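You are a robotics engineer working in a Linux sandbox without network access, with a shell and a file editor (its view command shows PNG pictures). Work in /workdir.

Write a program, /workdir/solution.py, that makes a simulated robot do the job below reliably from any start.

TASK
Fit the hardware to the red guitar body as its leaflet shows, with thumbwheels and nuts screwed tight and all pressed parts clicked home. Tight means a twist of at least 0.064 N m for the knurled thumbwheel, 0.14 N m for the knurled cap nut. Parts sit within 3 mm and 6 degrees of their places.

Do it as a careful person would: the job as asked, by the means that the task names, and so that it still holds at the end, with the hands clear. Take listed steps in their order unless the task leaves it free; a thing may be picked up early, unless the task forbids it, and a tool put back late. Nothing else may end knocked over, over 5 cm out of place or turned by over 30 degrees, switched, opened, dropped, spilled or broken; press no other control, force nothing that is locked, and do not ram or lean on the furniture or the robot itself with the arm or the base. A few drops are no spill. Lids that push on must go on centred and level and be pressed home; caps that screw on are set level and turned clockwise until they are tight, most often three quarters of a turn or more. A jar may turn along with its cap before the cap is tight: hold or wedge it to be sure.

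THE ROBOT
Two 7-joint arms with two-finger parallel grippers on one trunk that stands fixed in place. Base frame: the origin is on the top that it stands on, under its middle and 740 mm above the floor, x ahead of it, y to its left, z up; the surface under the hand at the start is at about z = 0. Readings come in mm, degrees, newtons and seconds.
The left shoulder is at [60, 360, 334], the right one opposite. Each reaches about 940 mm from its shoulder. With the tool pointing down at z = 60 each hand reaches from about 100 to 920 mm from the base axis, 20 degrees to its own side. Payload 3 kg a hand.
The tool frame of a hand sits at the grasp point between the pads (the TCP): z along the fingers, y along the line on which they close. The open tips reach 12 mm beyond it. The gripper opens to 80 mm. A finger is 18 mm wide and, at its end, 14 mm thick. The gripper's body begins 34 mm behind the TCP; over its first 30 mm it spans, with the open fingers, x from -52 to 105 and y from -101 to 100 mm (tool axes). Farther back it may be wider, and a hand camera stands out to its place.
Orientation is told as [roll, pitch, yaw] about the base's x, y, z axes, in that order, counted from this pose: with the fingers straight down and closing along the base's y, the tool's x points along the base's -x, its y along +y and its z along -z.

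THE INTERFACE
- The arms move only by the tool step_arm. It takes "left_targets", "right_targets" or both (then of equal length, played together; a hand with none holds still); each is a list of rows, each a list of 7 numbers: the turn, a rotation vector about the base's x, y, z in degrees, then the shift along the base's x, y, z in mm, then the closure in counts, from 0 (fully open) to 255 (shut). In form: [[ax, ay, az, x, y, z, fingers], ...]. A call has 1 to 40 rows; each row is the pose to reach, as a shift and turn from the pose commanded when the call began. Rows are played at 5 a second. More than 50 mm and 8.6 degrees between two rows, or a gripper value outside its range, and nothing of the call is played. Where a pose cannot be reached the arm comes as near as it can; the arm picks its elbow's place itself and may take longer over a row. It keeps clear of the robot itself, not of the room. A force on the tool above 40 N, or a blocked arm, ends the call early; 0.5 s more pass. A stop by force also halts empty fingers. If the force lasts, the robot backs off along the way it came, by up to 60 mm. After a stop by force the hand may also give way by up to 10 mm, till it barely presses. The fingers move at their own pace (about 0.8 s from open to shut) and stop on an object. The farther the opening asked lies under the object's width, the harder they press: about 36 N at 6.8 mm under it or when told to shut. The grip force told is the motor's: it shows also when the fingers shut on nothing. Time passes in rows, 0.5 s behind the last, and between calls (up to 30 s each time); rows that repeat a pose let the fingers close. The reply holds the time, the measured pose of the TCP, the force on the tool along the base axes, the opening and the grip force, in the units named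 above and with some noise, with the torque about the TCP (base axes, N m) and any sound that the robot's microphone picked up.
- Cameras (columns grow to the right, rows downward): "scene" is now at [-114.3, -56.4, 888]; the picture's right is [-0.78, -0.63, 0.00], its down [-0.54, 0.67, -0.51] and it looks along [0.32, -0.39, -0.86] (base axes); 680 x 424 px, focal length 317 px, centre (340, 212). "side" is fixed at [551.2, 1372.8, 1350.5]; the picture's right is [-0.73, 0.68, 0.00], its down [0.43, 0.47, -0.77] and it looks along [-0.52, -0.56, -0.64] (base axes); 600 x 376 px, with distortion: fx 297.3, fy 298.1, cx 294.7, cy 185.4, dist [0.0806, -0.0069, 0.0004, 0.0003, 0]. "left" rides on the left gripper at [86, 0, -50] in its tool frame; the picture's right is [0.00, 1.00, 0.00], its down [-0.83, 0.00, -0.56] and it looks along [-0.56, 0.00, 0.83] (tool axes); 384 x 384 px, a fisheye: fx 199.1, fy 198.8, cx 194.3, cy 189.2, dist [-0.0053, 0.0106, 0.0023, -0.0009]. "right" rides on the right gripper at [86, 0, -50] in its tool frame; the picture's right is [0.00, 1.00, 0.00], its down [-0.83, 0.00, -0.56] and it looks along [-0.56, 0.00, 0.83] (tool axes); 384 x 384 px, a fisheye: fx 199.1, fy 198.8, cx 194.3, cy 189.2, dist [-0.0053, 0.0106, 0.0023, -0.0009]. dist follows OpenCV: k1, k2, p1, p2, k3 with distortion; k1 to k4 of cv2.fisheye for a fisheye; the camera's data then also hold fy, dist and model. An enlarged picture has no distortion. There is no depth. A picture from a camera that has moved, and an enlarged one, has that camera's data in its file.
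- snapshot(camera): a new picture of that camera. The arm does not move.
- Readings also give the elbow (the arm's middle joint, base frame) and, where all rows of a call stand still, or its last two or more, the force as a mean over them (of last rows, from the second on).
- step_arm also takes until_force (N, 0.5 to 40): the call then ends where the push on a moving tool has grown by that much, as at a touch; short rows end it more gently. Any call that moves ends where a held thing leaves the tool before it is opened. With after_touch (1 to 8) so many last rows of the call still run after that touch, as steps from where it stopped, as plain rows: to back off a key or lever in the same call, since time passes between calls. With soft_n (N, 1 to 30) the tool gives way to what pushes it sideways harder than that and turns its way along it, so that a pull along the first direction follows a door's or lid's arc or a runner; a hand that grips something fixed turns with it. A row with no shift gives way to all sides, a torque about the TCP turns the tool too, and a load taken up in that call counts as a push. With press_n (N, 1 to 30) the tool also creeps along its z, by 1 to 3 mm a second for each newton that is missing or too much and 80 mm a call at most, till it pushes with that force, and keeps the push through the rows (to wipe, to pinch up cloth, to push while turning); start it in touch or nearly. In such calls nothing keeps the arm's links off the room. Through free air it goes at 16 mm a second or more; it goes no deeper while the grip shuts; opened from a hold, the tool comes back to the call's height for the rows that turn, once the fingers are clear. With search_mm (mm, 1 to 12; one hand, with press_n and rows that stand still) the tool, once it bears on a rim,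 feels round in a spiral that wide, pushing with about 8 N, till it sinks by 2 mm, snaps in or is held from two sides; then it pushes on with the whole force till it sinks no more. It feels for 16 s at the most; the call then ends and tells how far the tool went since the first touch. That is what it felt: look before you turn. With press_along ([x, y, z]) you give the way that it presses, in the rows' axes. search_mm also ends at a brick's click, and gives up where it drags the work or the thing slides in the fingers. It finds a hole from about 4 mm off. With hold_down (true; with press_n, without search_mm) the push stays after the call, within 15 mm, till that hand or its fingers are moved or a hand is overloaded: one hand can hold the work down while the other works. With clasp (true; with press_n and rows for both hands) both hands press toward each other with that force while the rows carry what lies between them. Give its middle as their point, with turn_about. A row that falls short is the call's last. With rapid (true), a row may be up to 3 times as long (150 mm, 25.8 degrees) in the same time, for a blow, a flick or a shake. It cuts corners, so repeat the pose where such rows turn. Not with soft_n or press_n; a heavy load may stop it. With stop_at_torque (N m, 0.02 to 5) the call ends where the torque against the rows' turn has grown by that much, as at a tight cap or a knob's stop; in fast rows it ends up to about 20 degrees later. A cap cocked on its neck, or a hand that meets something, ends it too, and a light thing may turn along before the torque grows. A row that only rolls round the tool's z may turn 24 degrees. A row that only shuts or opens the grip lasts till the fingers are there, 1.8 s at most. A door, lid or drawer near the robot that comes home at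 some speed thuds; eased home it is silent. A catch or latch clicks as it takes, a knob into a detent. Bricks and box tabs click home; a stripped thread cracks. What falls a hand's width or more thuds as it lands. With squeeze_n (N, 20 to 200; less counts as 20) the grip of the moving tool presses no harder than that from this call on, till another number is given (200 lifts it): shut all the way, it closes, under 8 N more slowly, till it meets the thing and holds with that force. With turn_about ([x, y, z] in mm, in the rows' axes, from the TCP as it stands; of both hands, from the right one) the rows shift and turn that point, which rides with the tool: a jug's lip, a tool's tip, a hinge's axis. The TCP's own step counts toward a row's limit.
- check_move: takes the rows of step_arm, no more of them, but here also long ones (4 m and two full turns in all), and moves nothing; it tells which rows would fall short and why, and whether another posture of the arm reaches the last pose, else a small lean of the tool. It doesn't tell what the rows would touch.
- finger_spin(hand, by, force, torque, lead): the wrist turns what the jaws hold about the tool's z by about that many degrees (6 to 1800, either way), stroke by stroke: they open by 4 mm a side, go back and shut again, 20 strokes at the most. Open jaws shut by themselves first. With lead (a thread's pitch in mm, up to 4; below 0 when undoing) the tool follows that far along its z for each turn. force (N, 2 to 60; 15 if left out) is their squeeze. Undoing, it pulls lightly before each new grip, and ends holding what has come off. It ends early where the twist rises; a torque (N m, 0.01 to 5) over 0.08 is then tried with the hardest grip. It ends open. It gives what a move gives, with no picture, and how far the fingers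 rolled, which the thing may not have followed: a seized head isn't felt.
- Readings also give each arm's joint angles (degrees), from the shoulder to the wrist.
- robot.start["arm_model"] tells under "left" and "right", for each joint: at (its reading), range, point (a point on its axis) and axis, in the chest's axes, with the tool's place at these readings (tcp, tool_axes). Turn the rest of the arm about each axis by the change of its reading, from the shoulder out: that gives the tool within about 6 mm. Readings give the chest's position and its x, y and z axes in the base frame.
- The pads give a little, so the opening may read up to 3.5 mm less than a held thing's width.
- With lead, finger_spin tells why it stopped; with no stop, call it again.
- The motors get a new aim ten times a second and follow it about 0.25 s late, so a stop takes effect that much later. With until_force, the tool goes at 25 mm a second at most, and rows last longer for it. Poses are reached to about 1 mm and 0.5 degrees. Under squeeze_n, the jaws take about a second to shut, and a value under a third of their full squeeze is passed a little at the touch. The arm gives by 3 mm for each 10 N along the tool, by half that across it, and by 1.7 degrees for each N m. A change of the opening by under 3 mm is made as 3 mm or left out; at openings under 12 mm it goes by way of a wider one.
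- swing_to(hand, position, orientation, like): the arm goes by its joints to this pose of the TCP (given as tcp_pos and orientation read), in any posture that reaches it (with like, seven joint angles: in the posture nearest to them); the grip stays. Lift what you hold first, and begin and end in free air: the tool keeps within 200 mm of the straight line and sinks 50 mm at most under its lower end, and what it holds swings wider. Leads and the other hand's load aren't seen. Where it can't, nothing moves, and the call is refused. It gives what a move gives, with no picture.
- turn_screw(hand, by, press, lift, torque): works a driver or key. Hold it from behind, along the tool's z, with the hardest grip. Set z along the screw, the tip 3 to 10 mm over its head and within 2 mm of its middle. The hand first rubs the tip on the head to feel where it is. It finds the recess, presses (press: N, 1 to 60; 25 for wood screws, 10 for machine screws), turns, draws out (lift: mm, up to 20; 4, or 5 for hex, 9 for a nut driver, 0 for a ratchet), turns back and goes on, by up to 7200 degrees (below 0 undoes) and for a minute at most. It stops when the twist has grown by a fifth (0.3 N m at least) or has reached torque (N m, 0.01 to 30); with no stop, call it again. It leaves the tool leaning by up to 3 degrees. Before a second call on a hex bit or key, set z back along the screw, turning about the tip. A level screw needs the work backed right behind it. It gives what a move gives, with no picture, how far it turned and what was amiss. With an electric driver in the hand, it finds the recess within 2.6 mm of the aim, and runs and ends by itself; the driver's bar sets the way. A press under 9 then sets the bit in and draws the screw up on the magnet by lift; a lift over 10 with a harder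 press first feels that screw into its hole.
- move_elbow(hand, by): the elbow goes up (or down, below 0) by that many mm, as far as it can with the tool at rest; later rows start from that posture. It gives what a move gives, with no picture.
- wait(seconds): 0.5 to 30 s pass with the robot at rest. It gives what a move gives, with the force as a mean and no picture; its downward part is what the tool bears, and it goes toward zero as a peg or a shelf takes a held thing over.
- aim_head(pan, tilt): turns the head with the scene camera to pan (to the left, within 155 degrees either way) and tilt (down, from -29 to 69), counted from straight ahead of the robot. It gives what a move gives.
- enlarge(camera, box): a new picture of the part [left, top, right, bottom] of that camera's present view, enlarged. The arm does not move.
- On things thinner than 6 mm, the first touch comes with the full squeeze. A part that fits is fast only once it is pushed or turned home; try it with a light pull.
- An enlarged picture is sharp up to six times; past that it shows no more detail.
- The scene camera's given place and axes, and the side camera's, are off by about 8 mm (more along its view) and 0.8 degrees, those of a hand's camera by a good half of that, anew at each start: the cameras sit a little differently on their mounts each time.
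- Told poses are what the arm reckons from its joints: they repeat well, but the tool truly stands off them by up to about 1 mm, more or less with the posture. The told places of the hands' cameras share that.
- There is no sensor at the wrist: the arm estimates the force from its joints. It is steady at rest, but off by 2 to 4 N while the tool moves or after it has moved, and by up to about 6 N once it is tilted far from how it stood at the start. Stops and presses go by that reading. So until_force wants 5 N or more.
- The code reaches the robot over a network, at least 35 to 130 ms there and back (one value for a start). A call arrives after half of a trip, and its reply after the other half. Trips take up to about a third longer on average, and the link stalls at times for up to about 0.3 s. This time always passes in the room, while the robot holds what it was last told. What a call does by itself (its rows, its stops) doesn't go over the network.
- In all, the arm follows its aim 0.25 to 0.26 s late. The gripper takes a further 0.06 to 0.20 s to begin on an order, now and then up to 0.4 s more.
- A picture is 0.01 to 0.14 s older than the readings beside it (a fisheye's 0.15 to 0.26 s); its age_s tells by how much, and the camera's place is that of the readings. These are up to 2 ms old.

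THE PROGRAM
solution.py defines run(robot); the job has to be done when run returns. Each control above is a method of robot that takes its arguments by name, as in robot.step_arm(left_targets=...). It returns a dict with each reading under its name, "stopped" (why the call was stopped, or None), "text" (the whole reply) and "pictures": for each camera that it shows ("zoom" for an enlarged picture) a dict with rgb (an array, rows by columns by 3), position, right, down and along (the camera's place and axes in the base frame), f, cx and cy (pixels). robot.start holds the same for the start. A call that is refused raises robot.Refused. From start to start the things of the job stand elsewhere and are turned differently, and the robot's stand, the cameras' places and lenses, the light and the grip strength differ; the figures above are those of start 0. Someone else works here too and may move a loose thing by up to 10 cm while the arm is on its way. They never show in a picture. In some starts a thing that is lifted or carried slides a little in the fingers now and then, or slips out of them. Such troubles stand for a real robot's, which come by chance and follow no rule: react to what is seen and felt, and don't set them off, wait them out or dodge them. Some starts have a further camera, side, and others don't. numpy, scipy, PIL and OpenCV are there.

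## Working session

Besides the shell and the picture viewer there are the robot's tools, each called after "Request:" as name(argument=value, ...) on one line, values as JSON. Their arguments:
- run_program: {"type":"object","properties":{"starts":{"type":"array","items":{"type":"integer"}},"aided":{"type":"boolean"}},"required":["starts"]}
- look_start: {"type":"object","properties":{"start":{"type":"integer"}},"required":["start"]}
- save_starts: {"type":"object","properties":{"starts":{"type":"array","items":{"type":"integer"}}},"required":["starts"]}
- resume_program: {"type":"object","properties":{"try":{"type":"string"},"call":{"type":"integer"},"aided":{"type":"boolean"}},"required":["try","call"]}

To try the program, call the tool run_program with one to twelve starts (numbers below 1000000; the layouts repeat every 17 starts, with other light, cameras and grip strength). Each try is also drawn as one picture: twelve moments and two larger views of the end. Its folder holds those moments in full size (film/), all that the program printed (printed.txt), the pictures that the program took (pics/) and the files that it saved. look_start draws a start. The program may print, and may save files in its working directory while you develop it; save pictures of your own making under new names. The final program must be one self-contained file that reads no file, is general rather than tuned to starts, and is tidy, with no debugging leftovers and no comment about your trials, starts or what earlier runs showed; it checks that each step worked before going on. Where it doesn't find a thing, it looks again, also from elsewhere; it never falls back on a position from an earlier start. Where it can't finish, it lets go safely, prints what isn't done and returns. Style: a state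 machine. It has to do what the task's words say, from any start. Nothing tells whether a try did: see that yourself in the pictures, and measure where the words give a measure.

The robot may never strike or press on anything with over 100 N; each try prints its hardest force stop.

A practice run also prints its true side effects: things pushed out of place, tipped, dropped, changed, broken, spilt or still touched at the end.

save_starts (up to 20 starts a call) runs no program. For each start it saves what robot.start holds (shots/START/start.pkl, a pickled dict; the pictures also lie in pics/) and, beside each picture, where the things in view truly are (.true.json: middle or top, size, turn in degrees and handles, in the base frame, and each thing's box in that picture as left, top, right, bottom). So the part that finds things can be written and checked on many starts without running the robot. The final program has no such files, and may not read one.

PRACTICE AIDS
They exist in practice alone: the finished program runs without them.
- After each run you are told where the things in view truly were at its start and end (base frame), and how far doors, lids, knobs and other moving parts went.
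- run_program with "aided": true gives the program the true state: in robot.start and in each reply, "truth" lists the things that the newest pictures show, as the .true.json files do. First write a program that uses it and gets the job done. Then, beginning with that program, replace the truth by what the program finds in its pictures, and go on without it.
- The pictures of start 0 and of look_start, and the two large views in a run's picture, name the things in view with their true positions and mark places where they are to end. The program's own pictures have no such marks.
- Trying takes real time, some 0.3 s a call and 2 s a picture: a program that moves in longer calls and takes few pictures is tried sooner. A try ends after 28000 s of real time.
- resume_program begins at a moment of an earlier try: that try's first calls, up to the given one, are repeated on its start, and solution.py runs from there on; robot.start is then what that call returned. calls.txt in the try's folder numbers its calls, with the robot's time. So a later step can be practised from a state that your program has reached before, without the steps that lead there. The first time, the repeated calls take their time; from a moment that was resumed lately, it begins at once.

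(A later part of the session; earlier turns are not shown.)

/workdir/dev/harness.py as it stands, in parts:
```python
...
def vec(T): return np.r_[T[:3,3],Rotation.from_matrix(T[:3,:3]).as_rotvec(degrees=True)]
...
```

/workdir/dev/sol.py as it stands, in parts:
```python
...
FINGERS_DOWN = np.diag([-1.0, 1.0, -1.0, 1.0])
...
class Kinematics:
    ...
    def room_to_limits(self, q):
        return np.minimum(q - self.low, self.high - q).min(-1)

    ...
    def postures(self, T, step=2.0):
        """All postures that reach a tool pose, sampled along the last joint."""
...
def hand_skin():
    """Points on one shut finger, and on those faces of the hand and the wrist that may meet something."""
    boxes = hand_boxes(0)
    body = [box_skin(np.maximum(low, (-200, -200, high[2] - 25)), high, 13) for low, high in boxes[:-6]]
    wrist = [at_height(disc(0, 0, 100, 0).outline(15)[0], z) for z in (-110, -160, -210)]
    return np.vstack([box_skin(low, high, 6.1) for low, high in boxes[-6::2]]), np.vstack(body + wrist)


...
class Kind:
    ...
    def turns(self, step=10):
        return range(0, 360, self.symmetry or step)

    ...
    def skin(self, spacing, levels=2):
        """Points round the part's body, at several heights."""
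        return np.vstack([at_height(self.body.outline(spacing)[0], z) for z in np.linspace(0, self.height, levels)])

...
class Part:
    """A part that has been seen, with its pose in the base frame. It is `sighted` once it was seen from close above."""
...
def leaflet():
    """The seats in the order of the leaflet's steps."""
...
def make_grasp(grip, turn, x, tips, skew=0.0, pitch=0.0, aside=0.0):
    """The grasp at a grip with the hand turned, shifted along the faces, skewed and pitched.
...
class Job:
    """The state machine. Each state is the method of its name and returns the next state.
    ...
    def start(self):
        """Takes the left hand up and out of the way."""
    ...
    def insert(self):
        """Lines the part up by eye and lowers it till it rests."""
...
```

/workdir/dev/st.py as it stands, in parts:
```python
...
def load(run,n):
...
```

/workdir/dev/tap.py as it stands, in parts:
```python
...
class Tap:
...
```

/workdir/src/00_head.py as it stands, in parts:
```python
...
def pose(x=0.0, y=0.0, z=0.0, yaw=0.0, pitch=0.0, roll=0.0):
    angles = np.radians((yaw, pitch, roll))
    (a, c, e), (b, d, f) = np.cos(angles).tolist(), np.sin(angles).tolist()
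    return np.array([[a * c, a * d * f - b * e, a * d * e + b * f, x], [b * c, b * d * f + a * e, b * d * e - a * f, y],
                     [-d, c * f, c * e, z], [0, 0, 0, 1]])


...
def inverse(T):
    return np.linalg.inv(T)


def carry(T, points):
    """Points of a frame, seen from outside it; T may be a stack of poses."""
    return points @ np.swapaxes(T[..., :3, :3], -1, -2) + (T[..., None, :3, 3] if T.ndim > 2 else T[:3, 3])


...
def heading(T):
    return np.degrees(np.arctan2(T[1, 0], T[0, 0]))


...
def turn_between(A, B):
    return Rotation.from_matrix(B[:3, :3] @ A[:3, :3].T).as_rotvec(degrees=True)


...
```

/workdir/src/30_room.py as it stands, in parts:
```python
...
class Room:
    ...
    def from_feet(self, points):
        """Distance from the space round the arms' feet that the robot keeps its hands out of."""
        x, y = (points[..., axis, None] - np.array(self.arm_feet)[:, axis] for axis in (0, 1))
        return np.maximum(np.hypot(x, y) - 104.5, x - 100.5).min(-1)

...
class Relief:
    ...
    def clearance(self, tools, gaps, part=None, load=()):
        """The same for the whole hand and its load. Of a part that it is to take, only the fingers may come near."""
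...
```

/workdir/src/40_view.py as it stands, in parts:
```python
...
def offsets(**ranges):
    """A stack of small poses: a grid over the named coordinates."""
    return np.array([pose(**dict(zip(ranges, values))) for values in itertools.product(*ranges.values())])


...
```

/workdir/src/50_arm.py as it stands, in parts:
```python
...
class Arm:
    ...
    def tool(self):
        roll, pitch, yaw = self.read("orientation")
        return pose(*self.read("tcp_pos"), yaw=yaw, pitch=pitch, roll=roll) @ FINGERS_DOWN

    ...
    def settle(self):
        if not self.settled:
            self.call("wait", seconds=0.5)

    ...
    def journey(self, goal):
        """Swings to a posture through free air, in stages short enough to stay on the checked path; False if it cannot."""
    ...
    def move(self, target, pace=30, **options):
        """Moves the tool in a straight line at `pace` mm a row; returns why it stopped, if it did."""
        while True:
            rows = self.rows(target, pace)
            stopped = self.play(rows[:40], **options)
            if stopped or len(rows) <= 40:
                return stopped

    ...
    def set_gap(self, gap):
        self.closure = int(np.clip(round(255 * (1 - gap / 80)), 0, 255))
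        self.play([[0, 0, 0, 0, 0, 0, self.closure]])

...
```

```bash
cd /workdir; cat dev/t24.py dev/t20.py dev/st.py dev/t26.py dev/sl.sh dev/par2.sh; cat runs/027_start12/solution.py; cat dev/tap.py
```

```text
from st import *
job=load('035_start56',578); room=job.room; room.clutter=[]; arm=job.right
for gx,gy in ((380,-497),(330,-447),(380,-397),(380,-297),(380,-147),(380,-97)):
  room.guitar=pose(gx,gy,50); room.parts=[]
  print('== guitar',gx,gy)
  for seat in leaflet():
    grip=seat.kind.grips[0]; out=''
    for turn in (0,180)[:1+(seat.kind.symmetry==360)]:
        g=make_grasp(grip,turn,0,grip.tips); held=inverse(g.tool); arm.load=carry(held,seat.kind.skin(8))
        places = seat.pose @ offsets(yaw=seat.kind.turns(15))
        tools = room.guitar @ raised(places, seat.catch) @ g.tool
        relief = Relief(room, (room.guitar @ seat.pose)[:3, 3], None)
        costs = crowding(relief.clearance(raised(tools, 1), grip.width + 4))
        c,q,T=cheapest(arm, list(zip(costs, tools, tools)),rolling=seat.torque>0)
        if q is not None:
            for W in way_in(arm,T)[1:]: qf=arm.kinematics.follow(q[None] if W is not T else qf,W)[0]
        out+=' | '+('NONE' if q is None else 'c%d %s -> %s'%(c,q.round().astype(int),qf[0].round().astype(int)))
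    r=np.linalg.norm(tools[0][:2,3]-arm.foot)
    if r<340 or 'NONE' in out or c>200: print('%-13s r%d'%(seat.kind.name,r),re.sub(' +',' ',out))
    room.parts.append(Part(seat.kind,room.guitar@seat.pose,fitted=True))
# the chores of whole layouts
import sys,time; sys.path.insert(0,"/workdir/dev")
from dat import *
from fake import *
from drawp import top
import sol
cv2.setNumThreads(1); np.set_printoptions(precision=0,suppress=True)
def load_job(n):
    raw=pickle.load(open('dev/rooms/%d.raw'%n,'rb')); r=Fake(n); job=Job(r); room=job.room; K={k.name:k for k in vars(sol).values() if isinstance(k,Kind)}
    room.guitar=raw['G']; room.clutter=raw['clutter']; room.parts=[Part(K[k],T,s) for k,T,s in raw['parts']]
    for A in job.arms: A.rest=np.array(A.PARKED[A.side],float); A.swing(A.rest)
    R=job.right; R.swing(R.plan(room.guitar@pose(30,-60,100)@FINGERS_DOWN)[0])
    for p in room.parts: p.pose[2,3]=p.kind.rest
    return job
def describe(p,g):
    nm=p.kind.name.split()[-1]; xy='(%d,%d)'%tuple(p.pose[:2,3])
    if not np.isfinite(g.cost): return 'NONE %s %s'%(nm,xy)
    return '%s%s %s%s c%d t%d'%(nm,xy,g.arm.side[0],('-drag%d' if g.drag else '-push%d')%np.linalg.norm(g.push) if g.push is not None else '',g.cost,180-lean(g.tool))
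if __name__=='__main__':
  for n in map(int,sys.argv[1:]):
    job=load_job(n); room=job.room; t0=time.time(); out=[]; k=0
    chores=[part for kind in job.wanted for part in room.loose if part.kind is kind and job.will_be_awkward(part)]
    for p in chores:
        g=Approach(job.arms,room,p,job.random).to_move(); d=describe(p,g); out.append(d)
        if g.cost>450 or g.push is not None: cv2.imwrite('pics/hard_%02d_%d.png'%(n,k),top(room,p,g if np.isfinite(g.cost) else None,label='%d %s'%(n,d))); k+=1
        room.parts.remove(p)
    print(n,'%.0fs'%(time.time()-t0),'; '.join(out),flush=True)
# load a saved state of a run as a Job with a stand-in robot
import sys,pickle,glob,re
sys.path.insert(0,'/workdir/dev')
from sol import *
import sol
np.set_printoptions(suppress=True,linewidth=200,precision=2)
class R: pass
def load(run,n):
    fs=sorted(glob.glob('/workdir/runs/%s/s[0-9]*.pkl'%run)); f=[f for f in fs if int(f[-8:-4])<=n][-1]
    d=pickle.load(open(f,'rb')); N=int(re.search(r'start(\d+)',run).group(1))
    r=R(); r.start=pickle.load(open('/workdir/shots/%d/start.pkl'%(N%17),'rb')); job=Job(r)
    room=d['room']; job.room=room; job.seats=d['seats']; job.chores=d['chores']; job.part=d['part']; job.strikes=d['strikes']; job.surveys=d['surveys']
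    kinds={k.name:k for k in vars(sol).values() if isinstance(k,Kind)}
    for p in room.parts+job.seats+job.chores+[job.part]*bool(job.part): p.kind=kinds[p.kind.name]
    for a,e,c in zip(job.arms,d['errors'],d['cal']):
        a.room=room; a.error=e; a.calibrated=c; a.rest=np.array(Arm.PARKED[a.side],float); a.reply=dict(r.start); a.reply[a.side+'_joint angles']=a.rest
    return job
from st import *
for run,n in (('035_start53',147),('035_start53',245),('035_start53',881),('035_start58',181),('035_start58',304),('035_start58',147)):
    job=load(run,n); room=job.room; arm=job.right
    for p in room.loose:
        if p.kind in RAKES:
            ap=Approach(job.arms,room,p,job.random)
            gs=ap.weigh(arm,end_grasps(p.kind),p)
            print(run,n,p.kind.name,p.pose[:2,3].round(),round(heading(p.pose)),'in chores' if p in job.chores else '')
            if p.kind is TAILPIECE:
              for g in gs:
                T=p.pose@g.tool
                print('    ',round(180-lean(g.tool)),'cost %.0f'%g.cost,'clear %.1f'%ap.relief.clearance(T[None],np.array([g.gap]),p)[0],'reach %.0f %.0f'%tuple(arm.kinematics.reach(np.array([T,way_in(arm,T)[0]]))),arm.plan(*way_in(arm,T)))
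#!/bin/bash
# short log: one line per seat
python3 - "$@" <<'P'
import sys,re
for d in sys.argv[1:]:
    print('=====',d); line=''
    for l in open('/workdir/runs/%s/log.txt'%d):
        l=l.rstrip()
        m=re.match(r'  \[(\d+) (\d+)s cpu\d+\] (\w+) ?(.*)',l)
        if m:
            n,t,s,x=m.groups()
            if s=='CHOOSE': 
                if ' ' in line and not re.search(r'SIGHT@\d+$',line): print(line); line=''
                line=line or '%s/%ss'%(n,t)
            elif s=='LOCATE': line+=' '+re.sub(r' q\[.*','',x).replace(' at ',' ').replace('. ',' ').replace('  ',' ')
            elif s=='STROKE': line+=' @%s'%n+x.replace('. ',' ').replace('.]',']').replace('  ',' ').replace('[ ','[')
            elif s in('SNAP','SCREW','RELEASE'): line+=' %s:%s'%(s[:3],x.replace(' snapped=False','').replace(' snapped=True','!'))
            elif s in('SIGHT','SEEK','SURVEY','RECOVER','SET_DOWN','NUDGE','PRESS','FINISH'): line+=' %s@%s'%(s,n)
        elif l.startswith('      #') or l.startswith('   stock'): pass
        elif l.startswith('Step'): line+=' OK'+l[l.index('fitted')+6:] if 'fitted' in l else l
        else: line+=' <<%s>>'%l[:200]
    print(line)
P
#!/bin/bash
# par2.sh script items...: splits the items over two cores
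export OMP_NUM_THREADS=1 OPENBLAS_NUM_THREADS=1
s=$1; shift; a=(); b=(); i=0; for x in "$@"; do if ((i++%2)); then b+=($x); else a+=($x); fi; done
python3 $s ${a[@]} > /tmp/o1 2>&1 & python3 $s ${b[@]} > /tmp/o2 2>&1; wait; cat /tmp/o1 /tmp/o2 | sort -n -s
import sys; sys.path.insert(0,'/workdir/dev')
from harness import *
def run(robot):
    tap=Tap(robot,False); job=Job(tap); R,L=job.arms; job.room.guitar=pose(380,-97 if N==12 else -147,50)
    job.start(); D=[]; sys.stdout=open('log.txt','w',buffering=1)
    def target(r,phi,z,pitch,yaw): return pose(60,-360,yaw=phi)@pose(r,0,z,pitch=pitch)@pose(yaw=yaw)@FINGERS_DOWN
    def probe(A,phi,yaw,pitches,zs,real=()):
        if not A.go(*[target(r,phi,z,pitches[0],yaw) for r,z in((260,150),(230,150),(300,190))]): print('no hover',A.side,phi,yaw); return
        for pitch in pitches:
          for z in zs:
            r0=175 if yaw==180 else 215; rs=r0-np.arange(38)*2.5
            P=[target(r0+40,phi,z+30,pitch,yaw)]+[target(r,phi,z,pitch,yaw) for r in rs]
            rows=[np.r_[turn_between(A.tool,X),X[:3,3]-A.tool[:3,3],A.closure].tolist() for X in P]
            txt=robot.check_move(**{A.side+'_targets':rows})['text']; m=re.search(r'\(row (\d+): ([^;]*); short by ([\d.]+)',txt)
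            k=int(m.group(1)) if m else 0
            if k<3: print(A.side,phi,yaw,pitch,z,'--',k,m and m.group(2)); continue
            q=A.joints[None]
            for X in P[:k]: q,ok=A.kinematics.follow(q,X,10)
            D.append((A.side,phi,yaw,pitch,z,P[k-1],q[0],m.group(2),float(m.group(3))))
            print(A.side,phi,yaw,pitch,z,'r=%.1f'%rs[k-2],m.group(2),m.group(3),q[0].round())
            if (pitch,z) in real:
                H=A.tool; A.move(P[0]); A.move(P[1]); A.move(P[min(k+4,38)],pace=3,until_force=10); A.settle(); print('   real r=%.1f z=%.1f'%(np.linalg.norm(A.tool[:2,3]-(60,-360)),A.tool[2,3]),A.joints.round()); A.move(P[0]); A.move(H)
    if N==12:
        R.travel(np.array([0,-45,0,95,0,90,0],float)); job.arm=L
        for phi in (0,30,60): probe(L,phi,180,(12,0,25,40),(15,28,55),[(12,55),(25,55)] if phi==0 else [])
        probe(L,30,0,(40,25,55),(15,28))
        L.set_gap(0); probe(L,30,180,(12,25,40),(15,28))
    else:
        for phi in (0,-30,-60,30,60,90):
            probe(R,phi,180,(45,38,30,55),(15,28))
            probe(R,phi,0,(45,38,55),(20,))
    pickle.dump(D,open('K.pkl','wb'))
# wraps the robot: logs calls, keeps every picture with the truth beside it
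import pickle,time,re,numpy as np
def short(v):
    if isinstance(v,list) and v and isinstance(v[0],list): return '%dx%s'%(len(v),np.round(v[-1],1).tolist())
    return str(np.round(v,1).tolist()) if isinstance(v,(list,float)) else str(v)
class Tap:
    def __init__(s,robot,keep=True):
        s.r=robot; s.start=robot.start; s.Refused=robot.Refused; s.log=[]; s.tag=''; s.last=robot.start; s.f=open('tap.txt','w',buffering=1); s.n=0; s.keep=keep
    def __getattr__(s,name):
        f=getattr(s.r,name)
        def call(**k):
            a=' '.join('%s=%s'%(x.replace('_targets',''),short(y)) for x,y in k.items() if x not in('position','orientation','hand'))
            side=k.get('hand') or k.get('camera') or ('left' if 'left_targets' in k else 'right')
            try: r=f(**k)
            except s.r.Refused as e: s.f.write('   REFUSED %s %s: %s\n'%(name,a,e)); raise
            s.n+=1
            if 'clock' in r and 'right_tcp_pos' in r:
                s.last=r; txt=' / '.join(l for l in r['text'].split('\n') if not re.match(r'(left|right)[_ ]|chest|clock|head pan|stops so far',l))
                s.f.write('%d %.0fs %s %s -> %s F%s gap%s q%s %s\n'%(s.n,r['clock'],name,a,r[side+'_tcp_pos'],r[side+'_ft_force'],r[side+'_finger_gap'],np.round(r[side+'_joint angles']).astype(int).tolist(),re.sub(r'; the commanded.*| \((right|left) hand\)','',txt)[:240]))
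            else: s.f.write('%d %s %s %s\n'%(s.n,name,a,r['text'][:300].replace('\n',' / ') if name=='check_move' else ''))
            if name in('enlarge','snapshot') and s.keep:
                s.log.append(dict(tag=s.tag,side=k['camera'],pic=list(r['pictures'].values())[0],truth=r.get('truth'),st={a:b for a,b in s.last.items() if a not in('pictures','arm_model','truth')}))
            return r
        return call
    def save(s,**extra): pickle.dump(dict(log=s.log,**extra),open('D.pkl','wb'))
```

```bash
cd /workdir; cat > dev/t27.py <<'E'
from st import *
job=load('035_start56',578); room=job.room; room.clutter=[]; arm=job.right
room.guitar=pose(330,-447,50); room.parts=[]
for seat in leaflet():
    grip=seat.kind.grips[0]
    r=np.linalg.norm((room.guitar@seat.pose)[:2,3]-arm.foot)
    if r<260:
      print('==',seat.kind.name,'r%d'%r)
      for turn in (0,180)[:1+(seat.kind.symmetry==360)]:
        g=make_grasp(grip,turn,0,grip.tips); held=inverse(g.tool); arm.load=carry(held,seat.kind.skin(8))
        for pl in seat.pose @ offsets(yaw=seat.kind.turns(45)):
            T=room.guitar@pl@g.tool
            q=arm.kinematics.postures(T,2)
            body=carry(T,hand_skin()[1]); 
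            s='  cam dir %4d keepout %.0f'%(heading(T),room.from_feet(body).min())
            if len(q):
                c=arm.clearance(q,travelling=False); sl=arm.kinematics.room_to_limits(q)
                for name,m in (('normal',np.abs(q[:,4])<115),('flip',np.abs(q[:,4])>=115)):
                    if m.any():
                        k=np.argmax(np.where(m,np.minimum(c,2*sl),-99)); s+=' | %s c%.0f s%.0f %s'%(name,c[k],sl[k],q[k].round().astype(int))
            print(re.sub(' +',' ',s))
    room.parts.append(Part(seat.kind,room.guitar@seat.pose,fitted=True))
E
python3 dev/t27.py; grep -n "" runs/027_start2/log.txt | head -50
```

```text
== battery r191
 cam dir 90 keepout -11 | normal c17 s2 [-40 9 59 172 114 -9 -5] | flip c17 s9 [-24 10 37 165 139 -9 -37]
 cam dir -90 keepout -11 | normal c17 s2 [ -40 9 59 172 114 -9 -185] | flip c17 s9 [ 19 10 -37 165 -139 -9 31]
== pickguard r191
 cam dir -87 keepout -10 | normal c21 s3 [ -61 12 74 171 115 -13 -195] | flip c21 s11 [ 19 9 -39 163 -148 -11 37]
 cam dir 92 keepout -10 | normal c21 s3 [-61 12 74 171 115 -13 -15] | flip c21 s11 [ 19 9 -39 163 -148 -11 -143]
== control panel r234
 cam dir 0 keepout 61 | normal c68 s10 [-96 22 71 164 113 -22 39] | flip c78 s17 [ -12 13 -39 157 -146 -15 -83]
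 cam dir 180 keepout 52 | normal c68 s10 [ -96 22 71 164 113 -22 -141] | flip c78 s17 [ -12 13 -39 157 -146 -15 97]
== knob r247
 cam dir 180 keepout 68 | normal c74 s8 [-101 24 71 161 114 -25 -147] | flip c90 s16 [ -73 14 39 154 148 -17 -185]
 cam dir -135 keepout 41 | normal c73 s8 [-100 24 71 161 115 -25 -193] | flip c73 s16 [ -14 15 -40 154 -147 -17 51]
 cam dir -90 keepout 65 | normal c2 s8 [ 13 24 -71 161 -114 -25 -31] | flip c90 s16 [-73 14 39 154 148 -17 85]
 cam dir -45 keepout 91 | normal c75 s8 [-100 24 71 161 115 -25 77] | flip c90 s16 [ -14 15 -40 154 -147 -17 -39]
 cam dir 0 keepout 68 | normal c74 s8 [-101 24 71 161 114 -25 33] | flip c90 s16 [-73 14 39 154 148 -17 -5]
 cam dir 44 keepout 41 | normal c73 s8 [-100 24 71 161 115 -25 -13] | flip c73 s16 [ -14 15 -40 154 -147 -17 -129]
 cam dir 89 keepout 65 | normal c74 s8 [-101 24 71 161 114 -25 -57] | flip c90 s16 [-73 14 39 154 148 -17 -95]
 cam dir 135 keepout 38 | normal c73 s8 [-100 24 71 161 115 -25 -103] | flip c73 s16 [ -74 15 40 154 147 -17 -139]
== knob r222
 cam dir 180 keepout 36 | normal c54 s8 [ -96 20 75 166 114 -21 -137] | flip c71 s15 [ -69 12 43 159 147 -15 -175]
 cam dir -135 keepout 14 | normal c49 s8 [ -96 20 76 166 113 -22 -181] | flip c49 s15 [ -5 12 -42 159 -148 -15 57]
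 cam dir -90 keepout 32 | normal c-24 s8 [ 22 20 -75 166 -114 -21 -27] | flip c65 s15 [-69 12 43 159 147 -15 95]
 cam dir -45 keepout 64 | normal c54 s8 [-96 20 76 166 113 -22 89] | flip c80 s15 [-69 12 42 159 148 -15 49]
 cam dir 0 keepout 57 | normal c54 s8 [-96 20 75 166 114 -21 43] | flip c80 s15 [-69 12 43 159 147 -15 5]
 cam dir 44 keepout 14 | normal c49 s8 [-96 20 76 166 113 -22 -1] | flip c49 s15 [-69 12 42 159 148 -15 -41]
 cam dir 89 keepout 32 | normal c54 s8 [-96 20 75 166 114 -21 -47] | flip c65 s15 [-69 12 43 159 147 -15 -85]
 cam dir 135 keepout 12 | normal c47 s8 [-96 20 76 166 113 -22 -91] | flip c47 s15 [ -69 12 42 159 148 -15 -131]
== knob r201
 cam dir 180 keepout 5 | normal c32 s4 [ -90 16 81 170 114 -18 -125] | flip c40 s12 [ -61 9 43 162 150 -13 -169]
 cam dir -135 keepout -5 | normal c29 s4 [ -90 16 80 170 115 -17 -171] | flip c29 s12 [ 3 9 -41 162 -152 -13 69]
 cam dir -90 keepout 3 | normal c-43 s4 [ 33 16 -80 170 -115 -18 -21] | flip c33 s12 [ 3 9 -42 162 -151 -13 23]
 cam dir -45 keepout 43 | normal c32 s4 [-90 16 80 170 115 -17 99] | flip c57 s12 [ 3 9 -41 162 -152 -13 -21]
 cam dir 0 keepout 44 | normal c32 s4 [-90 16 81 170 114 -18 55] | flip c54 s12 [ 3 9 -42 162 -151 -13 -67]
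 cam dir 44 keepout -5 | normal c29 s4 [-90 16 80 170 115 -17 9] | flip c29 s12 [ 3 9 -41 162 -152 -13 -111]
 cam dir 89 keepout 3 | normal c32 s4 [-90 16 81 170 114 -18 -35] | flip c33 s12 [ 3 9 -42 162 -151 -13 -157]
 cam dir 135 keepout -6 | normal c29 s4 [-90 16 80 170 115 -17 -81] | flip c29 s12 [ -60 9 42 162 151 -13 -125]
1:right 0 180 45 15 r=102.5 the arm would meet the robot's body 4.0 [  60.   25.  -41.  171.   40.   44. -207.]
2:right 0 180 45 28 r=102.5 the arm would meet the robot's body 4.0 [  64.   21.  -47.  173.   35.   45. -204.]
3:right 0 180 38 15 r=110.0 the arm would meet the robot's body 5.0 [  60.   20.  -41.  174.   41.   36. -207.]
4:right 0 180 38 28 r=115.0 joint 4, 7 at its end (1 is at the shoulder) 3.0 [  64.   16.  -49.  176.   33.   37. -201.]
5:right 0 180 30 15 r=140.0 joint 4, 7 at its end (1 is at the shoulder) 4.0 [  58.   17.  -40.  175.   42.   28. -207.]
6:right 0 180 30 28 r=147.5 joint 4, 7 at its end (1 is at the shoulder) 4.0 [  64.   12.  -51.  176.   31.   30. -200.]
7:right 0 180 55 15 r=90.0 the arm would meet the robot's body 4.0 [  59.   33.  -40.  166.   39.   55. -209.]
8:right 0 180 55 28 r=100.0 the arm would meet the robot's body 3.0 [  61.   30.  -44.  166.   34.   57. -206.]
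9:right 0 0 45 20 r=130.0 the arm would meet the robot's body 5.0 [ 64.  27. -47. 167.  38.  49. -27.]
10:right 0 0 38 20 r=142.5 the arm would meet the robot's body 4.0 [ 64.  22. -48. 170.  38.  41. -26.]
11:right 0 0 55 20 -- 0 None
12:no hover right -30 180
13:no hover right -30 0
14:no hover right -60 180
15:no hover right -60 0
16:right 30 180 45 15 r=105.0 the arm would meet the robot's body 5.0 [  85.   23.  -38.  171.   36.   43. -205.]
17:right 30 180 45 28 r=105.0 the arm would meet the robot's body 5.0 [  88.   19.  -44.  173.   30.   44. -201.]
18:right 30 180 38 15 r=112.5 the arm would meet the robot's body 5.0 [  84.   19.  -37.  175.   37.   35. -204.]
19:right 30 180 38 28 r=115.0 joint 4, 7 at its end (1 is at the shoulder) 4.0 [  88.   14.  -45.  176.   28.   36. -198.]
20:right 30 180 30 15 r=142.5 joint 4, 7 at its end (1 is at the shoulder) 4.0 [  83.   15.  -37.  175.   38.   27. -204.]
21:right 30 180 30 28 r=150.0 joint 4, 7 at its end (1 is at the shoulder) 4.0 [  88.   11.  -47.  176.   26.   29. -197.]
22:right 30 180 55 15 r=92.5 the arm would meet the robot's body 5.0 [  84.   31.  -37.  166.   35.   54. -206.]
23:right 30 180 55 28 r=102.5 the arm would meet the robot's body 3.0 [  86.   27.  -41.  166.   31.   56. -203.]
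24:right 30 0 45 20 r=132.5 the arm would meet the robot's body 5.0 [ 81.  22. -39. 168.  28.  45. -20.]
25:right 30 0 38 20 r=145.0 the arm would meet the robot's body 5.0 [ 81.  17. -39. 171.  28.  38. -19.]
26:right 30 0 55 20 -- 0 None
27:right 60 180 45 15 r=105.0 the arm would meet the robot's body 5.0 [  -1.   26.   42.  170.  -41.   45. -152.]
28:right 60 180 45 28 r=105.0 the arm would meet the robot's body 5.0 [  -5.   22.   48.  172.  -35.   46. -156.]
29:right 60 180 38 15 r=117.5 the arm would meet the robot's body 5.0 [  -1.   21.   42.  173.  -41.   37. -153.]
30:right 60 180 38 28 r=115.0 joint 4, 7 at its end (1 is at the shoulder) 5.0 [  -6.   16.   50.  176.  -34.   38. -158.]
31:right 60 180 30 15 r=142.5 joint 4, 7 at its end (1 is at the shoulder) 4.0 [   1.   17.   41.  175.  -43.   29. -152.]
32:right 60 180 30 28 r=150.0 joint 4, 7 at its end (1 is at the shoulder) 4.0 [  -6.   13.   52.  176.  -32.   31. -159.]
33:right 60 180 55 15 r=92.5 the arm would meet the robot's body 5.0 [  -0.   33.   40.  165.  -39.   56. -151.]
34:right 60 180 55 28 r=100.0 the arm would meet the robot's body 4.0 [  -2.   30.   45.  166.  -35.   58. -153.]
35:right 60 0 45 20 r=132.5 the arm would meet the robot's body 5.0 [ -3.  27.  47. 167. -37.  49.  27.]
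36:right 60 0 38 20 r=145.0 the arm would meet the robot's body 5.0 [ -4.  22.  48. 170. -38.  41.  26.]
37:right 60 0 55 20 -- 0 None
38:no hover right 90 180
39:no hover right 90 0
```

```bash
cd /workdir; grep -l "shut to 44" runs/*/log.txt; cat > solution.py <<'E'
import sys; sys.path.insert(0,'/workdir/dev')
from harness import *
def run(robot):
    tap=Tap(robot,False); job=Job(tap); R,L=job.arms; job.room.guitar=G=pose(330,-447,50)
    job.start(); sys.stdout=open('log.txt','w',buffering=1)
    R.set_gap(55)
    for yaw,like in ((90,[-24,10,37,165,139,-9,-37]),(-90,[19,10,-37,165,-139,-9,31]),(90,[19,9,-39,163,-148,-11,-143])):
        def target(x,z,roll): return pose(x,-383.6,z,pitch=roll)@pose(yaw=yaw+180)@FINGERS_DOWN
        H=target(275,150,0); q=R.kinematics.postures(H); q=q[np.argmin(np.linalg.norm(q-like,axis=1))]
        print('goal',q.round(),R.clearance(q))
        if not R.journey(q): print('no journey'); continue
        for roll,z in ((0,64.5),(0,80),(0,100),(0,130),(6,66),(12,68)):
            xs=275-np.arange(38)*1.0
            P=[target(275,z+30,roll)]+[target(x,z,roll) for x in xs]
            rows=[np.r_[turn_between(R.tool,X),X[:3,3]-R.tool[:3,3],R.closure].tolist() for X in P]
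            txt=robot.check_move(right_targets=rows)['text']; m=re.search(r'\(row (\d+): ([^;]*); short by ([\d.]+)',txt)
            print(yaw,roll,z,m and (xs[int(m.group(1))-2],m.group(2),m.group(3)),txt[:200].replace('\n',' / '))
        R.move(target(275,90,0)); R.move(target(253.4,90,0),pace=3,until_force=10); R.settle(); print('real',vec(R.tool@FINGERS_DOWN),R.joints, R.reply['text'][:0])
        R.move(target(253.4,78,0),pace=3,until_force=10); R.settle(); print('real',vec(R.tool@FINGERS_DOWN),R.joints)
        R.move(H)
E
```

```text
runs/035_start61/log.txt
```

Request:
run_program(starts=[4])

```text
start 4: the program ran to its end; ended at 50 s after 46 calls; force stops 0; side effects: none; picture: runs/036_start4/film.png
truly, at the start (base frame, mm): gold pickup middle [45.0, -220.0, 10.0], turned -35.0 degrees; black pickup middle [147.0, -233.0, 10.0], turned -7.0 degrees; preamp battery middle [312.0, 6.0, 9.0], turned 164.0 degrees; guitar bridge middle [367.0, -692.0, 8.0], turned 179.0 degrees; gold tailpiece middle [216.0, -760.0, 7.0], turned -99.0 degrees; cream pickup ring middle [343.0, -102.0, 18.0], turned -75.0 degrees; cream pickup ring middle [366.0, -183.0, 18.0], turned -75.0 degrees; white pickguard middle [446.0, -115.0, 16.0], turned -75.0 degrees; four-pot control panel middle [192.0, -823.0, 15.0], turned 180.0 degrees; black control knob middle [454.0, -406.0, 9.0], turned 51.0 degrees; black control knob middle [363.0, -829.0, 9.0], turned -87.0 degrees; black control knob middle [492.0, -721.0, 9.0], turned -35.0 degrees; black control knob middle [323.0, -707.0, 9.0], turned -7.0 degrees; toggle switch middle [108.0, -518.0, 19.0], turned 127.0 degrees; gold output jack middle [224.0, -663.0, 13.0], turned -100.0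 degrees; knurled thumbwheel middle [65.0, -589.0, 4.0], turned -127.0 degrees
truly, at the end (base frame, mm): gold pickup middle [45.0, -220.0, 10.0], turned -35.0 degrees; black pickup middle [147.0, -233.0, 10.0], turned -7.0 degrees; preamp battery middle [312.0, 6.0, 9.0], turned 164.0 degrees; guitar bridge middle [367.0, -692.0, 8.0], turned 179.0 degrees; gold tailpiece middle [216.0, -760.0, 7.0], turned -99.0 degrees; cream pickup ring middle [343.0, -102.0, 18.0], turned -75.0 degrees; cream pickup ring middle [366.0, -183.0, 18.0], turned -75.0 degrees; white pickguard middle [446.0, -115.0, 16.0], turned -75.0 degrees; four-pot control panel middle [192.0, -823.0, 15.0], turned 180.0 degrees; black control knob middle [454.0, -406.0, 9.0], turned 51.0 degrees; black control knob middle [363.0, -829.0, 9.0], turned -87.0 degrees; black control knob middle [492.0, -721.0, 9.0], turned -35.0 degrees; black control knob middle [323.0, -707.0, 9.0], turned -7.0 degrees; toggle switch middle [108.0, -518.0, 19.0], turned 127.0 degrees; orange switch cap middle [423.0, -754.0, 31.0], turned -97.0 degrees; knurled thumbwheel middle [65.0, -589.0, 4.0], turned -127.0 degrees
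```

```bash
cd /workdir; cut -c1-260 runs/036_start4/log.txt; grep -n -B3 "shut to 44" runs/035_start61/log.txt | cut -c1-200; cut -c1-200 runs/036_start4/tap.txt | head -30
```

```text
goal [-115.   16.  119.  160.  152.  -31.  -61.] [-8.35]
90 0 64.5 (np.float64(257.0), "the arm would meet the robot's body", '4.0') right hand would fall short: row 20, 21, 22, 23, 24, 25, 26, 27, 28, 29, 30, 31, 32, 33, 34, 35, 36, 37, 38, 39 (row 20: the arm would meet the robot's body; short by 4.0 mm and 0.0 de
90 0 80 (np.float64(257.0), "the arm would meet the robot's body", '4.0') right hand would fall short: row 20, 21, 22, 23, 24, 25, 26, 27, 28, 29, 30, 31, 32, 33, 34, 35, 36, 37, 38, 39 (row 20: the arm would meet the robot's body; short by 4.0 mm and 0.0 degr
90 0 100 (np.float64(257.0), "the arm would meet the robot's body", '4.0') right hand would fall short: row 20, 21, 22, 23, 24, 25, 26, 27, 28, 29, 30, 31, 32, 33, 34, 35, 36, 37, 38, 39 (row 20: the arm would meet the robot's body; short by 4.0 mm and 0.0 deg
90 0 130 None every row is in reach
90 6 66 (np.float64(251.0), "the arm would meet the robot's body", '4.0') right hand would fall short: row 26, 27, 28, 29, 30, 31, 32, 33, 34, 35, 36, 37, 38, 39 (row 26: the arm would meet the robot's body; short by 4.0 mm and 0.0 degrees; no clear posture re
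90 12 68 (np.float64(245.0), "the arm would meet the robot's body", '4.0') right hand would fall short: row 32, 33, 34, 35, 36, 37, 38, 39 (row 32: the arm would meet the robot's body; short by 4.0 mm and 0.0 degrees; no clear posture reaches the last pose fro
real [ 261.1  -383.3    89.7    -0.08    0.08  -90.1 ] [-72.7  10.5  78.3 163.2 144.7 -17.8 -50.4] 
real [ 261.1  -383.3    89.7    -0.08    0.08  -90.1 ] [-72.7  10.5  78.3 163.2 144.7 -17.8 -50.4]
goal [ 103.   16. -119.  160. -153.  -31.   49.] [-9.42]
no journey
goal [ 103.   16. -119.  160. -153.  -31. -131.] [-9.42]
no journey
152-      #567 look_closer d [ 0.34  0.27 -0.   -0.   -0.   -0.64] 0.84
153-      #570 look_closer d [-0.07 -0.27 -0.5   0.   -0.   -0.19] 0.77
154-  [570 894s cpu129] PICK 
155:PICK (battery): the fingers shut to 44.0 mm
1 2s step_arm left=6x[0.0, 0.0, 0.0, -141.7, 0.0, 86.9, 0.0] -> [399.5, -44.8, 420.5] F[1.4, 1.1, 2.9] gap79.9 q[41, -6, 9, 113, 1, 73, 50] 
2 4s swing_to like=[6.7, -17.5, 5.7, 123.5, 0.5, 73.8, 33.0] -> [512.7, 258.1, 426.7] F[-0.6, 0.6, 0.7] gap79.9 q[7, -18, 6, 124, 1, 74, 33] 
3 6s swing_to like=[-27.6, -28.8, 2.9, 134.2, 0.3, 74.4, 16.5] -> [424.4, 527.1, 421.1] F[0.4, 1.9, 1.0] gap79.9 q[-27, -29, 2, 134, 0, 75, 16] 
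4 8s swing_to like=[-62.0, -40.0, 0.0, 145.0, 0.0, 75.0, 0.0] -> [219.5, 659.7, 401.9] F[2.1, 1.0, 2.1] gap79.9 q[-60, -40, -1, 145, -1, 75, 1] 
5 9s wait seconds=0.5 -> [69.0, -779.4, 275.1] F[0.6, -1.5, -0.5] gap79.9 q[-89, -18, 0, 147, 0, 51, -89] 
6 10s step_arm right=1x[0, 0, 0, 0, 0, 0, 80] -> [69.0, -779.4, 275.1] F[0.7, -1.5, -0.4] gap55.1 q[-89, -18, 0, 147, 0, 51, -89] 
7 12s swing_to like=[-97.7, -6.6, 39.8, 151.2, 50.9, 23.7, -79.7] -> [297.5, -755.3, 195.4] F[-1.3, -0.8, -0.4] gap55.1 q[-101, -7, 43, 151, 51, 24, -80] 
8 14s swing_to like=[-106.2, 4.6, 79.2, 155.4, 101.7, -3.6, -70.3] -> [359.7, -606.1, 131.1] F[0.7, -0.8, -0.9] gap55.1 q[-100, 2, 73, 156, 101, -2, -69] 
9 17s swing_to like=[-114.7, 15.7, 118.6, 159.7, 152.4, -31.0, -61.0] -> [275.0, -383.4, 150.2] F[0.7, -1.7, -1.9] gap55.1 q[-116, 15, 120, 159, 154, -31, -63] 
10 18s wait seconds=0.5 -> [275.1, -383.5, 150.3] F[0.8, -1.6, -2.0] gap55.1 q[-116, 15, 120, 159, 154, -31, -63] 
11 20s step_arm right=3x[0.0, 0.0, 0.1, -0.1, -0.1, -60.3, 80.0] -> [274.4, -383.6, 89.4] F[0.0, 0.2, -1.3] gap55.1 q[-68, 12, 74, 161, 142, -19, -48] 
12 22s step_arm right=8x[-0.2, -0.1, 0.1, -21.0, 0.0, 0.6, 80.0] until_force=10 -> [261.0, -383.3, 89.7] F[1.4, -1.5, -0.3] gap55.1 q[-73, 10, 78, 163, 145, -18, -50] 
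13 23s wait seconds=0.5 -> [261.1, -383.3, 89.7] F[1.4, -1.4, -0.4] gap55.1 q[-73, 10, 78, 163, 145, -18, -50] 
14 24s step_arm right=5x[-0.0, -0.1, 0.1, -7.7, -0.3, -11.7, 80.0] until_force=10 -> [261.1, -383.3, 89.7] F[1.4, -1.4, -0.4] gap55.1 q[-73, 10, 78, 163, 145, -18, -50] 
15 25s wait seconds=0.5 -> [261.1, -383.3, 89.7] F[1.4, -1.4, -0.4] gap55.1 q[-73, 10, 78, 163, 145, -18, -50] 
16 26s step_arm right=3x[-0.0, -0.1, 0.1, 13.9, -0.3, 60.3, 80.0] -> [274.6, -383.9, 149.9] F[0.1, -1.0, -3.3] gap55.1 q[-113, 17, 118, 160, 150, -32, -59] 
17 28s swing_to like=[-73.3, 10.4, 75.9, 159.8, 94.5, -30.1, -41.0] -> [384.1, -495.5, 142.8] F[-1.1, 0.0, -1.1] gap55.1 q[-71, 9, 74, 160, 95, -28, -41] 
18 31s swing_to like=[-33.7, 3.6, 34.3, 159.6, 39.1, -28.8, -23.3] -> [525.5, -462.7, 207.4] F[1.6, -0.8, -2.9] gap55.1 q[-34, 4, 34, 160, 39, -29, -23] 
19 33s swing_to like=[5.8, -3.1, -7.3, 159.3, -16.4, -27.4, -5.7] -> [566.8, -323.9, 271.4] F[0.1, -2.7, -1.9] gap55.1 q[3, -3, -4, 159, -15, -27, -6] 
20 35s swing_to like=[38.1, 3.1, -44.5, 159.4, -61.9, -28.6, 12.6] -> [491.3, -257.0, 195.8] F[0.8, -1.9, -1.2] gap55.1 q[35, 3, -42, 159, -63, -28, 13] 
21 37s swing_to like=[70.3, 9.3, -81.7, 159.5, -107.3, -29.7, 30.8] -> [370.2, -277.2, 140.7] F[0.3, -1.1, -0.8] gap55.1 q[68, 8, -79, 160, -108, -29, 31] 
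   REFUSED swing_to like=[102.5, 15.5, -118.8, 159.6, -152.8, -30.9, 49.0]: it found no way there; nothing moved
22 38s swing_to like=[85.1, 11.9, -99.1, 159.6, -130.3, -29.9, 40.0] -> [314.7, -322.7, 135.0] F[0.2, 0.6, -1.4] gap55.1 q[86, 10, -99, 159, -134, -28, 44] 
   REFUSED swing_to like=[102.5, 15.5, -118.8, 159.6, -152.8, -30.9, 49.0]: it found no way there; nothing moved
23 39s swing_to like=[94.3, 12.5, -109.1, 159.3, -143.4, -29.7, 46.6] -> [293.2, -352.9, 139.3] F[0.9, 1.5, -0.6] gap55.1 q[94, 12, -109, 159, -144, -30, 47] 
   REFUSED swing_to like=[102.5, 15.5, -118.8, 159.6, -152.8, -30.9, 49.0]: it found no way there; nothing moved
   REFUSED swing_to like=[102.5, 15.5, -118.8, 159.6, -152.8, -30.9, -131.0]: it found no way there; nothing moved
24 42s swing_to like=[98.3, 14.0, -113.8, 159.4, -148.3, -30.2, -42.0] -> [283.7, -368.3, 143.7] F[-0.1, -0.2, -2.2] gap55.1 q[100, 12, -115, 159, -151, -30, -39] 
   REFUSED swing_to like=[102.5, 15.5, -118.8, 159.6, -152.8, -30.9, -131.0]: it found no way there; nothing moved
   REFUSED swing_to like=[101.2, 14.0, -116.8, 159.3, -151.7, -30.3, -85.1]: it found no way there; nothing moved
```

```bash
cd /workdir; cat > dev/t27.py <<'E'
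from st import *
job=load('035_start56',578); room=job.room; room.clutter=[]; arm=job.right
for x,y,roll,yaw in ((254,-369,11,90),(254,-369,11,-90),(255,-384,11,90),(255,-384,11,-90),(265,-368,0,0),(238,-456,0,0),(238,-456,0,-45)):
  for z in (60,95,110,125,140):
    for dx in (0,15):
            T=pose(x+dx,y,z,pitch=roll)@pose(yaw=yaw+180)@FINGERS_DOWN
            q=arm.kinematics.postures(T,2)
            s='%s z%d dx%d'%((x,y,roll,yaw),z,dx)
            if len(q):
                c=arm.clearance(q,travelling=False); sl=arm.kinematics.room_to_limits(q)
                for name,m in (('normal',np.abs(q[:,4])<115),('flip',np.abs(q[:,4])>=115)):
                    if m.any():
                        k=np.argmax(np.where(m,np.minimum(c,2*sl),-99)); s+=' | %s c%.0f s%.0f %s'%(name,c[k],sl[k],q[k].round().astype(int))
            print(re.sub(' +',' ',s))
E
python3 dev/t27.py
```

```text
(254, -369, 11, 90) z60 dx0 | flip c32 s11 [ 27 20 -36 155 -153 -22 -125]
(254, -369, 11, 90) z60 dx15 | flip c47 s9 [-27 21 32 152 154 -24 -61]
(254, -369, 11, 90) z95 dx0 | flip c30 s5 [ 42 15 -51 155 -158 -28 -119]
(254, -369, 11, 90) z95 dx15 | flip c48 s4 [ 38 16 -46 153 -159 -29 -117]
(254, -369, 11, 90) z110 dx0 | flip c21 s3 [ 52 13 -60 156 -160 -30 -117]
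(254, -369, 11, 90) z110 dx15
(254, -369, 11, 90) z125 dx0
(254, -369, 11, 90) z125 dx15
(254, -369, 11, 90) z140 dx0
(254, -369, 11, 90) z140 dx15
(254, -369, 11, -90) z60 dx0 | flip c32 s11 [ 27 20 -36 155 -153 -22 55]
(254, -369, 11, -90) z60 dx15 | flip c47 s9 [ 25 21 -34 152 -154 -24 57]
(254, -369, 11, -90) z95 dx0 | flip c30 s5 [ 42 15 -51 155 -158 -28 61]
(254, -369, 11, -90) z95 dx15 | flip c48 s4 [ 38 16 -46 153 -159 -29 63]
(254, -369, 11, -90) z110 dx0 | flip c21 s3 [ 52 13 -60 156 -160 -30 63]
(254, -369, 11, -90) z110 dx15
(254, -369, 11, -90) z125 dx0
(254, -369, 11, -90) z125 dx15
(254, -369, 11, -90) z140 dx0
(254, -369, 11, -90) z140 dx15
(255, -384, 11, 90) z60 dx0 | flip c32 s11 [-30 19 32 154 153 -22 -63]
(255, -384, 11, 90) z60 dx15 | flip c47 s9 [-29 21 30 151 155 -24 -65]
(255, -384, 11, 90) z95 dx0 | flip c38 s5 [-46 14 46 155 158 -28 -69]
(255, -384, 11, 90) z95 dx15 | flip c52 s4 [-40 15 40 152 160 -29 -71]
(255, -384, 11, 90) z110 dx0 | flip c31 s3 [-55 12 55 155 160 -30 -71]
(255, -384, 11, 90) z110 dx15
(255, -384, 11, 90) z125 dx0
(255, -384, 11, 90) z125 dx15
(255, -384, 11, 90) z140 dx0
(255, -384, 11, 90) z140 dx15
(255, -384, 11, -90) z60 dx0 | flip c32 s11 [ 25 20 -38 154 -153 -22 51]
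(255, -384, 11, -90) z60 dx15 | flip c47 s9 [ 24 22 -36 152 -153 -24 53]
(255, -384, 11, -90) z95 dx0 | flip c38 s5 [-46 14 46 155 158 -28 111]
(255, -384, 11, -90) z95 dx15 | flip c52 s4 [-40 15 40 152 160 -29 109]
(255, -384, 11, -90) z110 dx0 | flip c31 s3 [-55 12 55 155 160 -30 109]
(255, -384, 11, -90) z110 dx15
(255, -384, 11, -90) z125 dx0
(255, -384, 11, -90) z125 dx15
(255, -384, 11, -90) z140 dx0
(255, -384, 11, -90) z140 dx15
(265, -368, 0, 0) z60 dx0 | normal c53 s5 [-47 13 64 169 115 -13 81] | flip c71 s13 [ 16 11 -29 161 -151 -11 -41]
(265, -368, 0, 0) z60 dx15 | normal c62 s8 [-48 16 63 166 115 -16 79] | flip c78 s15 [ 19 13 -31 159 -148 -12 -43]
(265, -368, 0, 0) z95 dx0 | normal c23 s3 [-80 28 95 170 113 -30 79] | flip c29 s12 [-70 9 78 162 151 -18 35]
(265, -368, 0, 0) z95 dx15 | flip c49 s13 [ 58 10 -71 159 -149 -20 -41]
(265, -368, 0, 0) z110 dx0 | flip c23 s11 [ 85 10 -97 162 -152 -22 -39]
(265, -368, 0, 0) z110 dx15 | flip c40 s11 [ 75 10 -86 159 -152 -22 -37]
(265, -368, 0, 0) z125 dx0 | flip c24 s8 [ 100 11 -112 162 -155 -25 -35]
(265, -368, 0, 0) z125 dx15 | flip c37 s8 [ 90 10 -101 159 -156 -25 -33]
(265, -368, 0, 0) z140 dx0 | flip c31 s6 [ 113 12 -124 161 -158 -27 -31]
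(265, -368, 0, 0) z140 dx15 | flip c40 s5 [-109 11 115 158 159 -28 25]
(238, -456, 0, 0) z60 dx0 | normal c49 s4 [-74 12 65 170 114 -12 57] | flip c69 s13 [ -10 11 -29 161 -151 -11 -67]
(238, -456, 0, 0) z60 dx15 | normal c60 s7 [-72 15 63 167 115 -15 55] | flip c75 s15 [ -6 12 -31 159 -149 -12 -67]
(238, -456, 0, 0) z95 dx0 | normal c20 s3 [-107 27 96 170 113 -30 53] | flip c25 s12 [ 41 9 -79 162 -152 -18 -65]
(238, -456, 0, 0) z95 dx15 | normal c-27 s3 [-131 -27 88 167 -115 -30 -105] | flip c43 s14 [ 36 10 -73 160 -150 -19 -65]
(238, -456, 0, 0) z110 dx0 | flip c20 s10 [-117 14 101 164 143 -23 19]
(238, -456, 0, 0) z110 dx15 | flip c35 s11 [ 53 10 -89 160 -153 -22 -61]
(238, -456, 0, 0) z125 dx0 | flip c22 s9 [ 76 11 -114 162 -155 -24 -61]
(238, -456, 0, 0) z125 dx15 | flip c32 s8 [-122 10 104 160 155 -25 5]
(238, -456, 0, 0) z140 dx0 | flip c30 s6 [ 89 12 -126 162 -158 -27 -57]
(238, -456, 0, 0) z140 dx15 | flip c38 s5 [-136 11 118 159 159 -28 1]
(238, -456, 0, -45) z60 dx0 | normal c50 s4 [-73 12 65 170 114 -12 101] | flip c72 s13 [-46 11 29 161 151 -11 55]
(238, -456, 0, -45) z60 dx15 | normal c59 s7 [-72 15 64 167 114 -15 101] | flip c78 s15 [-47 12 31 159 149 -12 59]
(238, -456, 0, -45) z95 dx0 | normal c20 s4 [-107 26 96 170 115 -29 97] | flip c25 s12 [-97 8 79 162 152 -18 53]
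(238, -456, 0, -45) z95 dx15 | normal c35 s3 [-102 27 92 167 115 -30 97] | flip c43 s14 [-89 10 73 160 150 -19 57]
(238, -456, 0, -45) z110 dx0 | flip c20 s10 [ 60 14 -101 164 -143 -23 -31]
(238, -456, 0, -45) z110 dx15 | flip c35 s11 [-106 10 89 160 153 -22 53]
(238, -456, 0, -45) z125 dx0 | flip c22 s9 [-133 11 114 162 155 -24 49]
(238, -456, 0, -45) z125 dx15 | flip c32 s8 [ 69 10 -104 160 -155 -25 -13]
(238, -456, 0, -45) z140 dx0 | flip c30 s6 [-146 12 126 162 158 -27 45]
(238, -456, 0, -45) z140 dx15 | flip c38 s5 [ 83 11 -118 159 -159 -28 -9]
```

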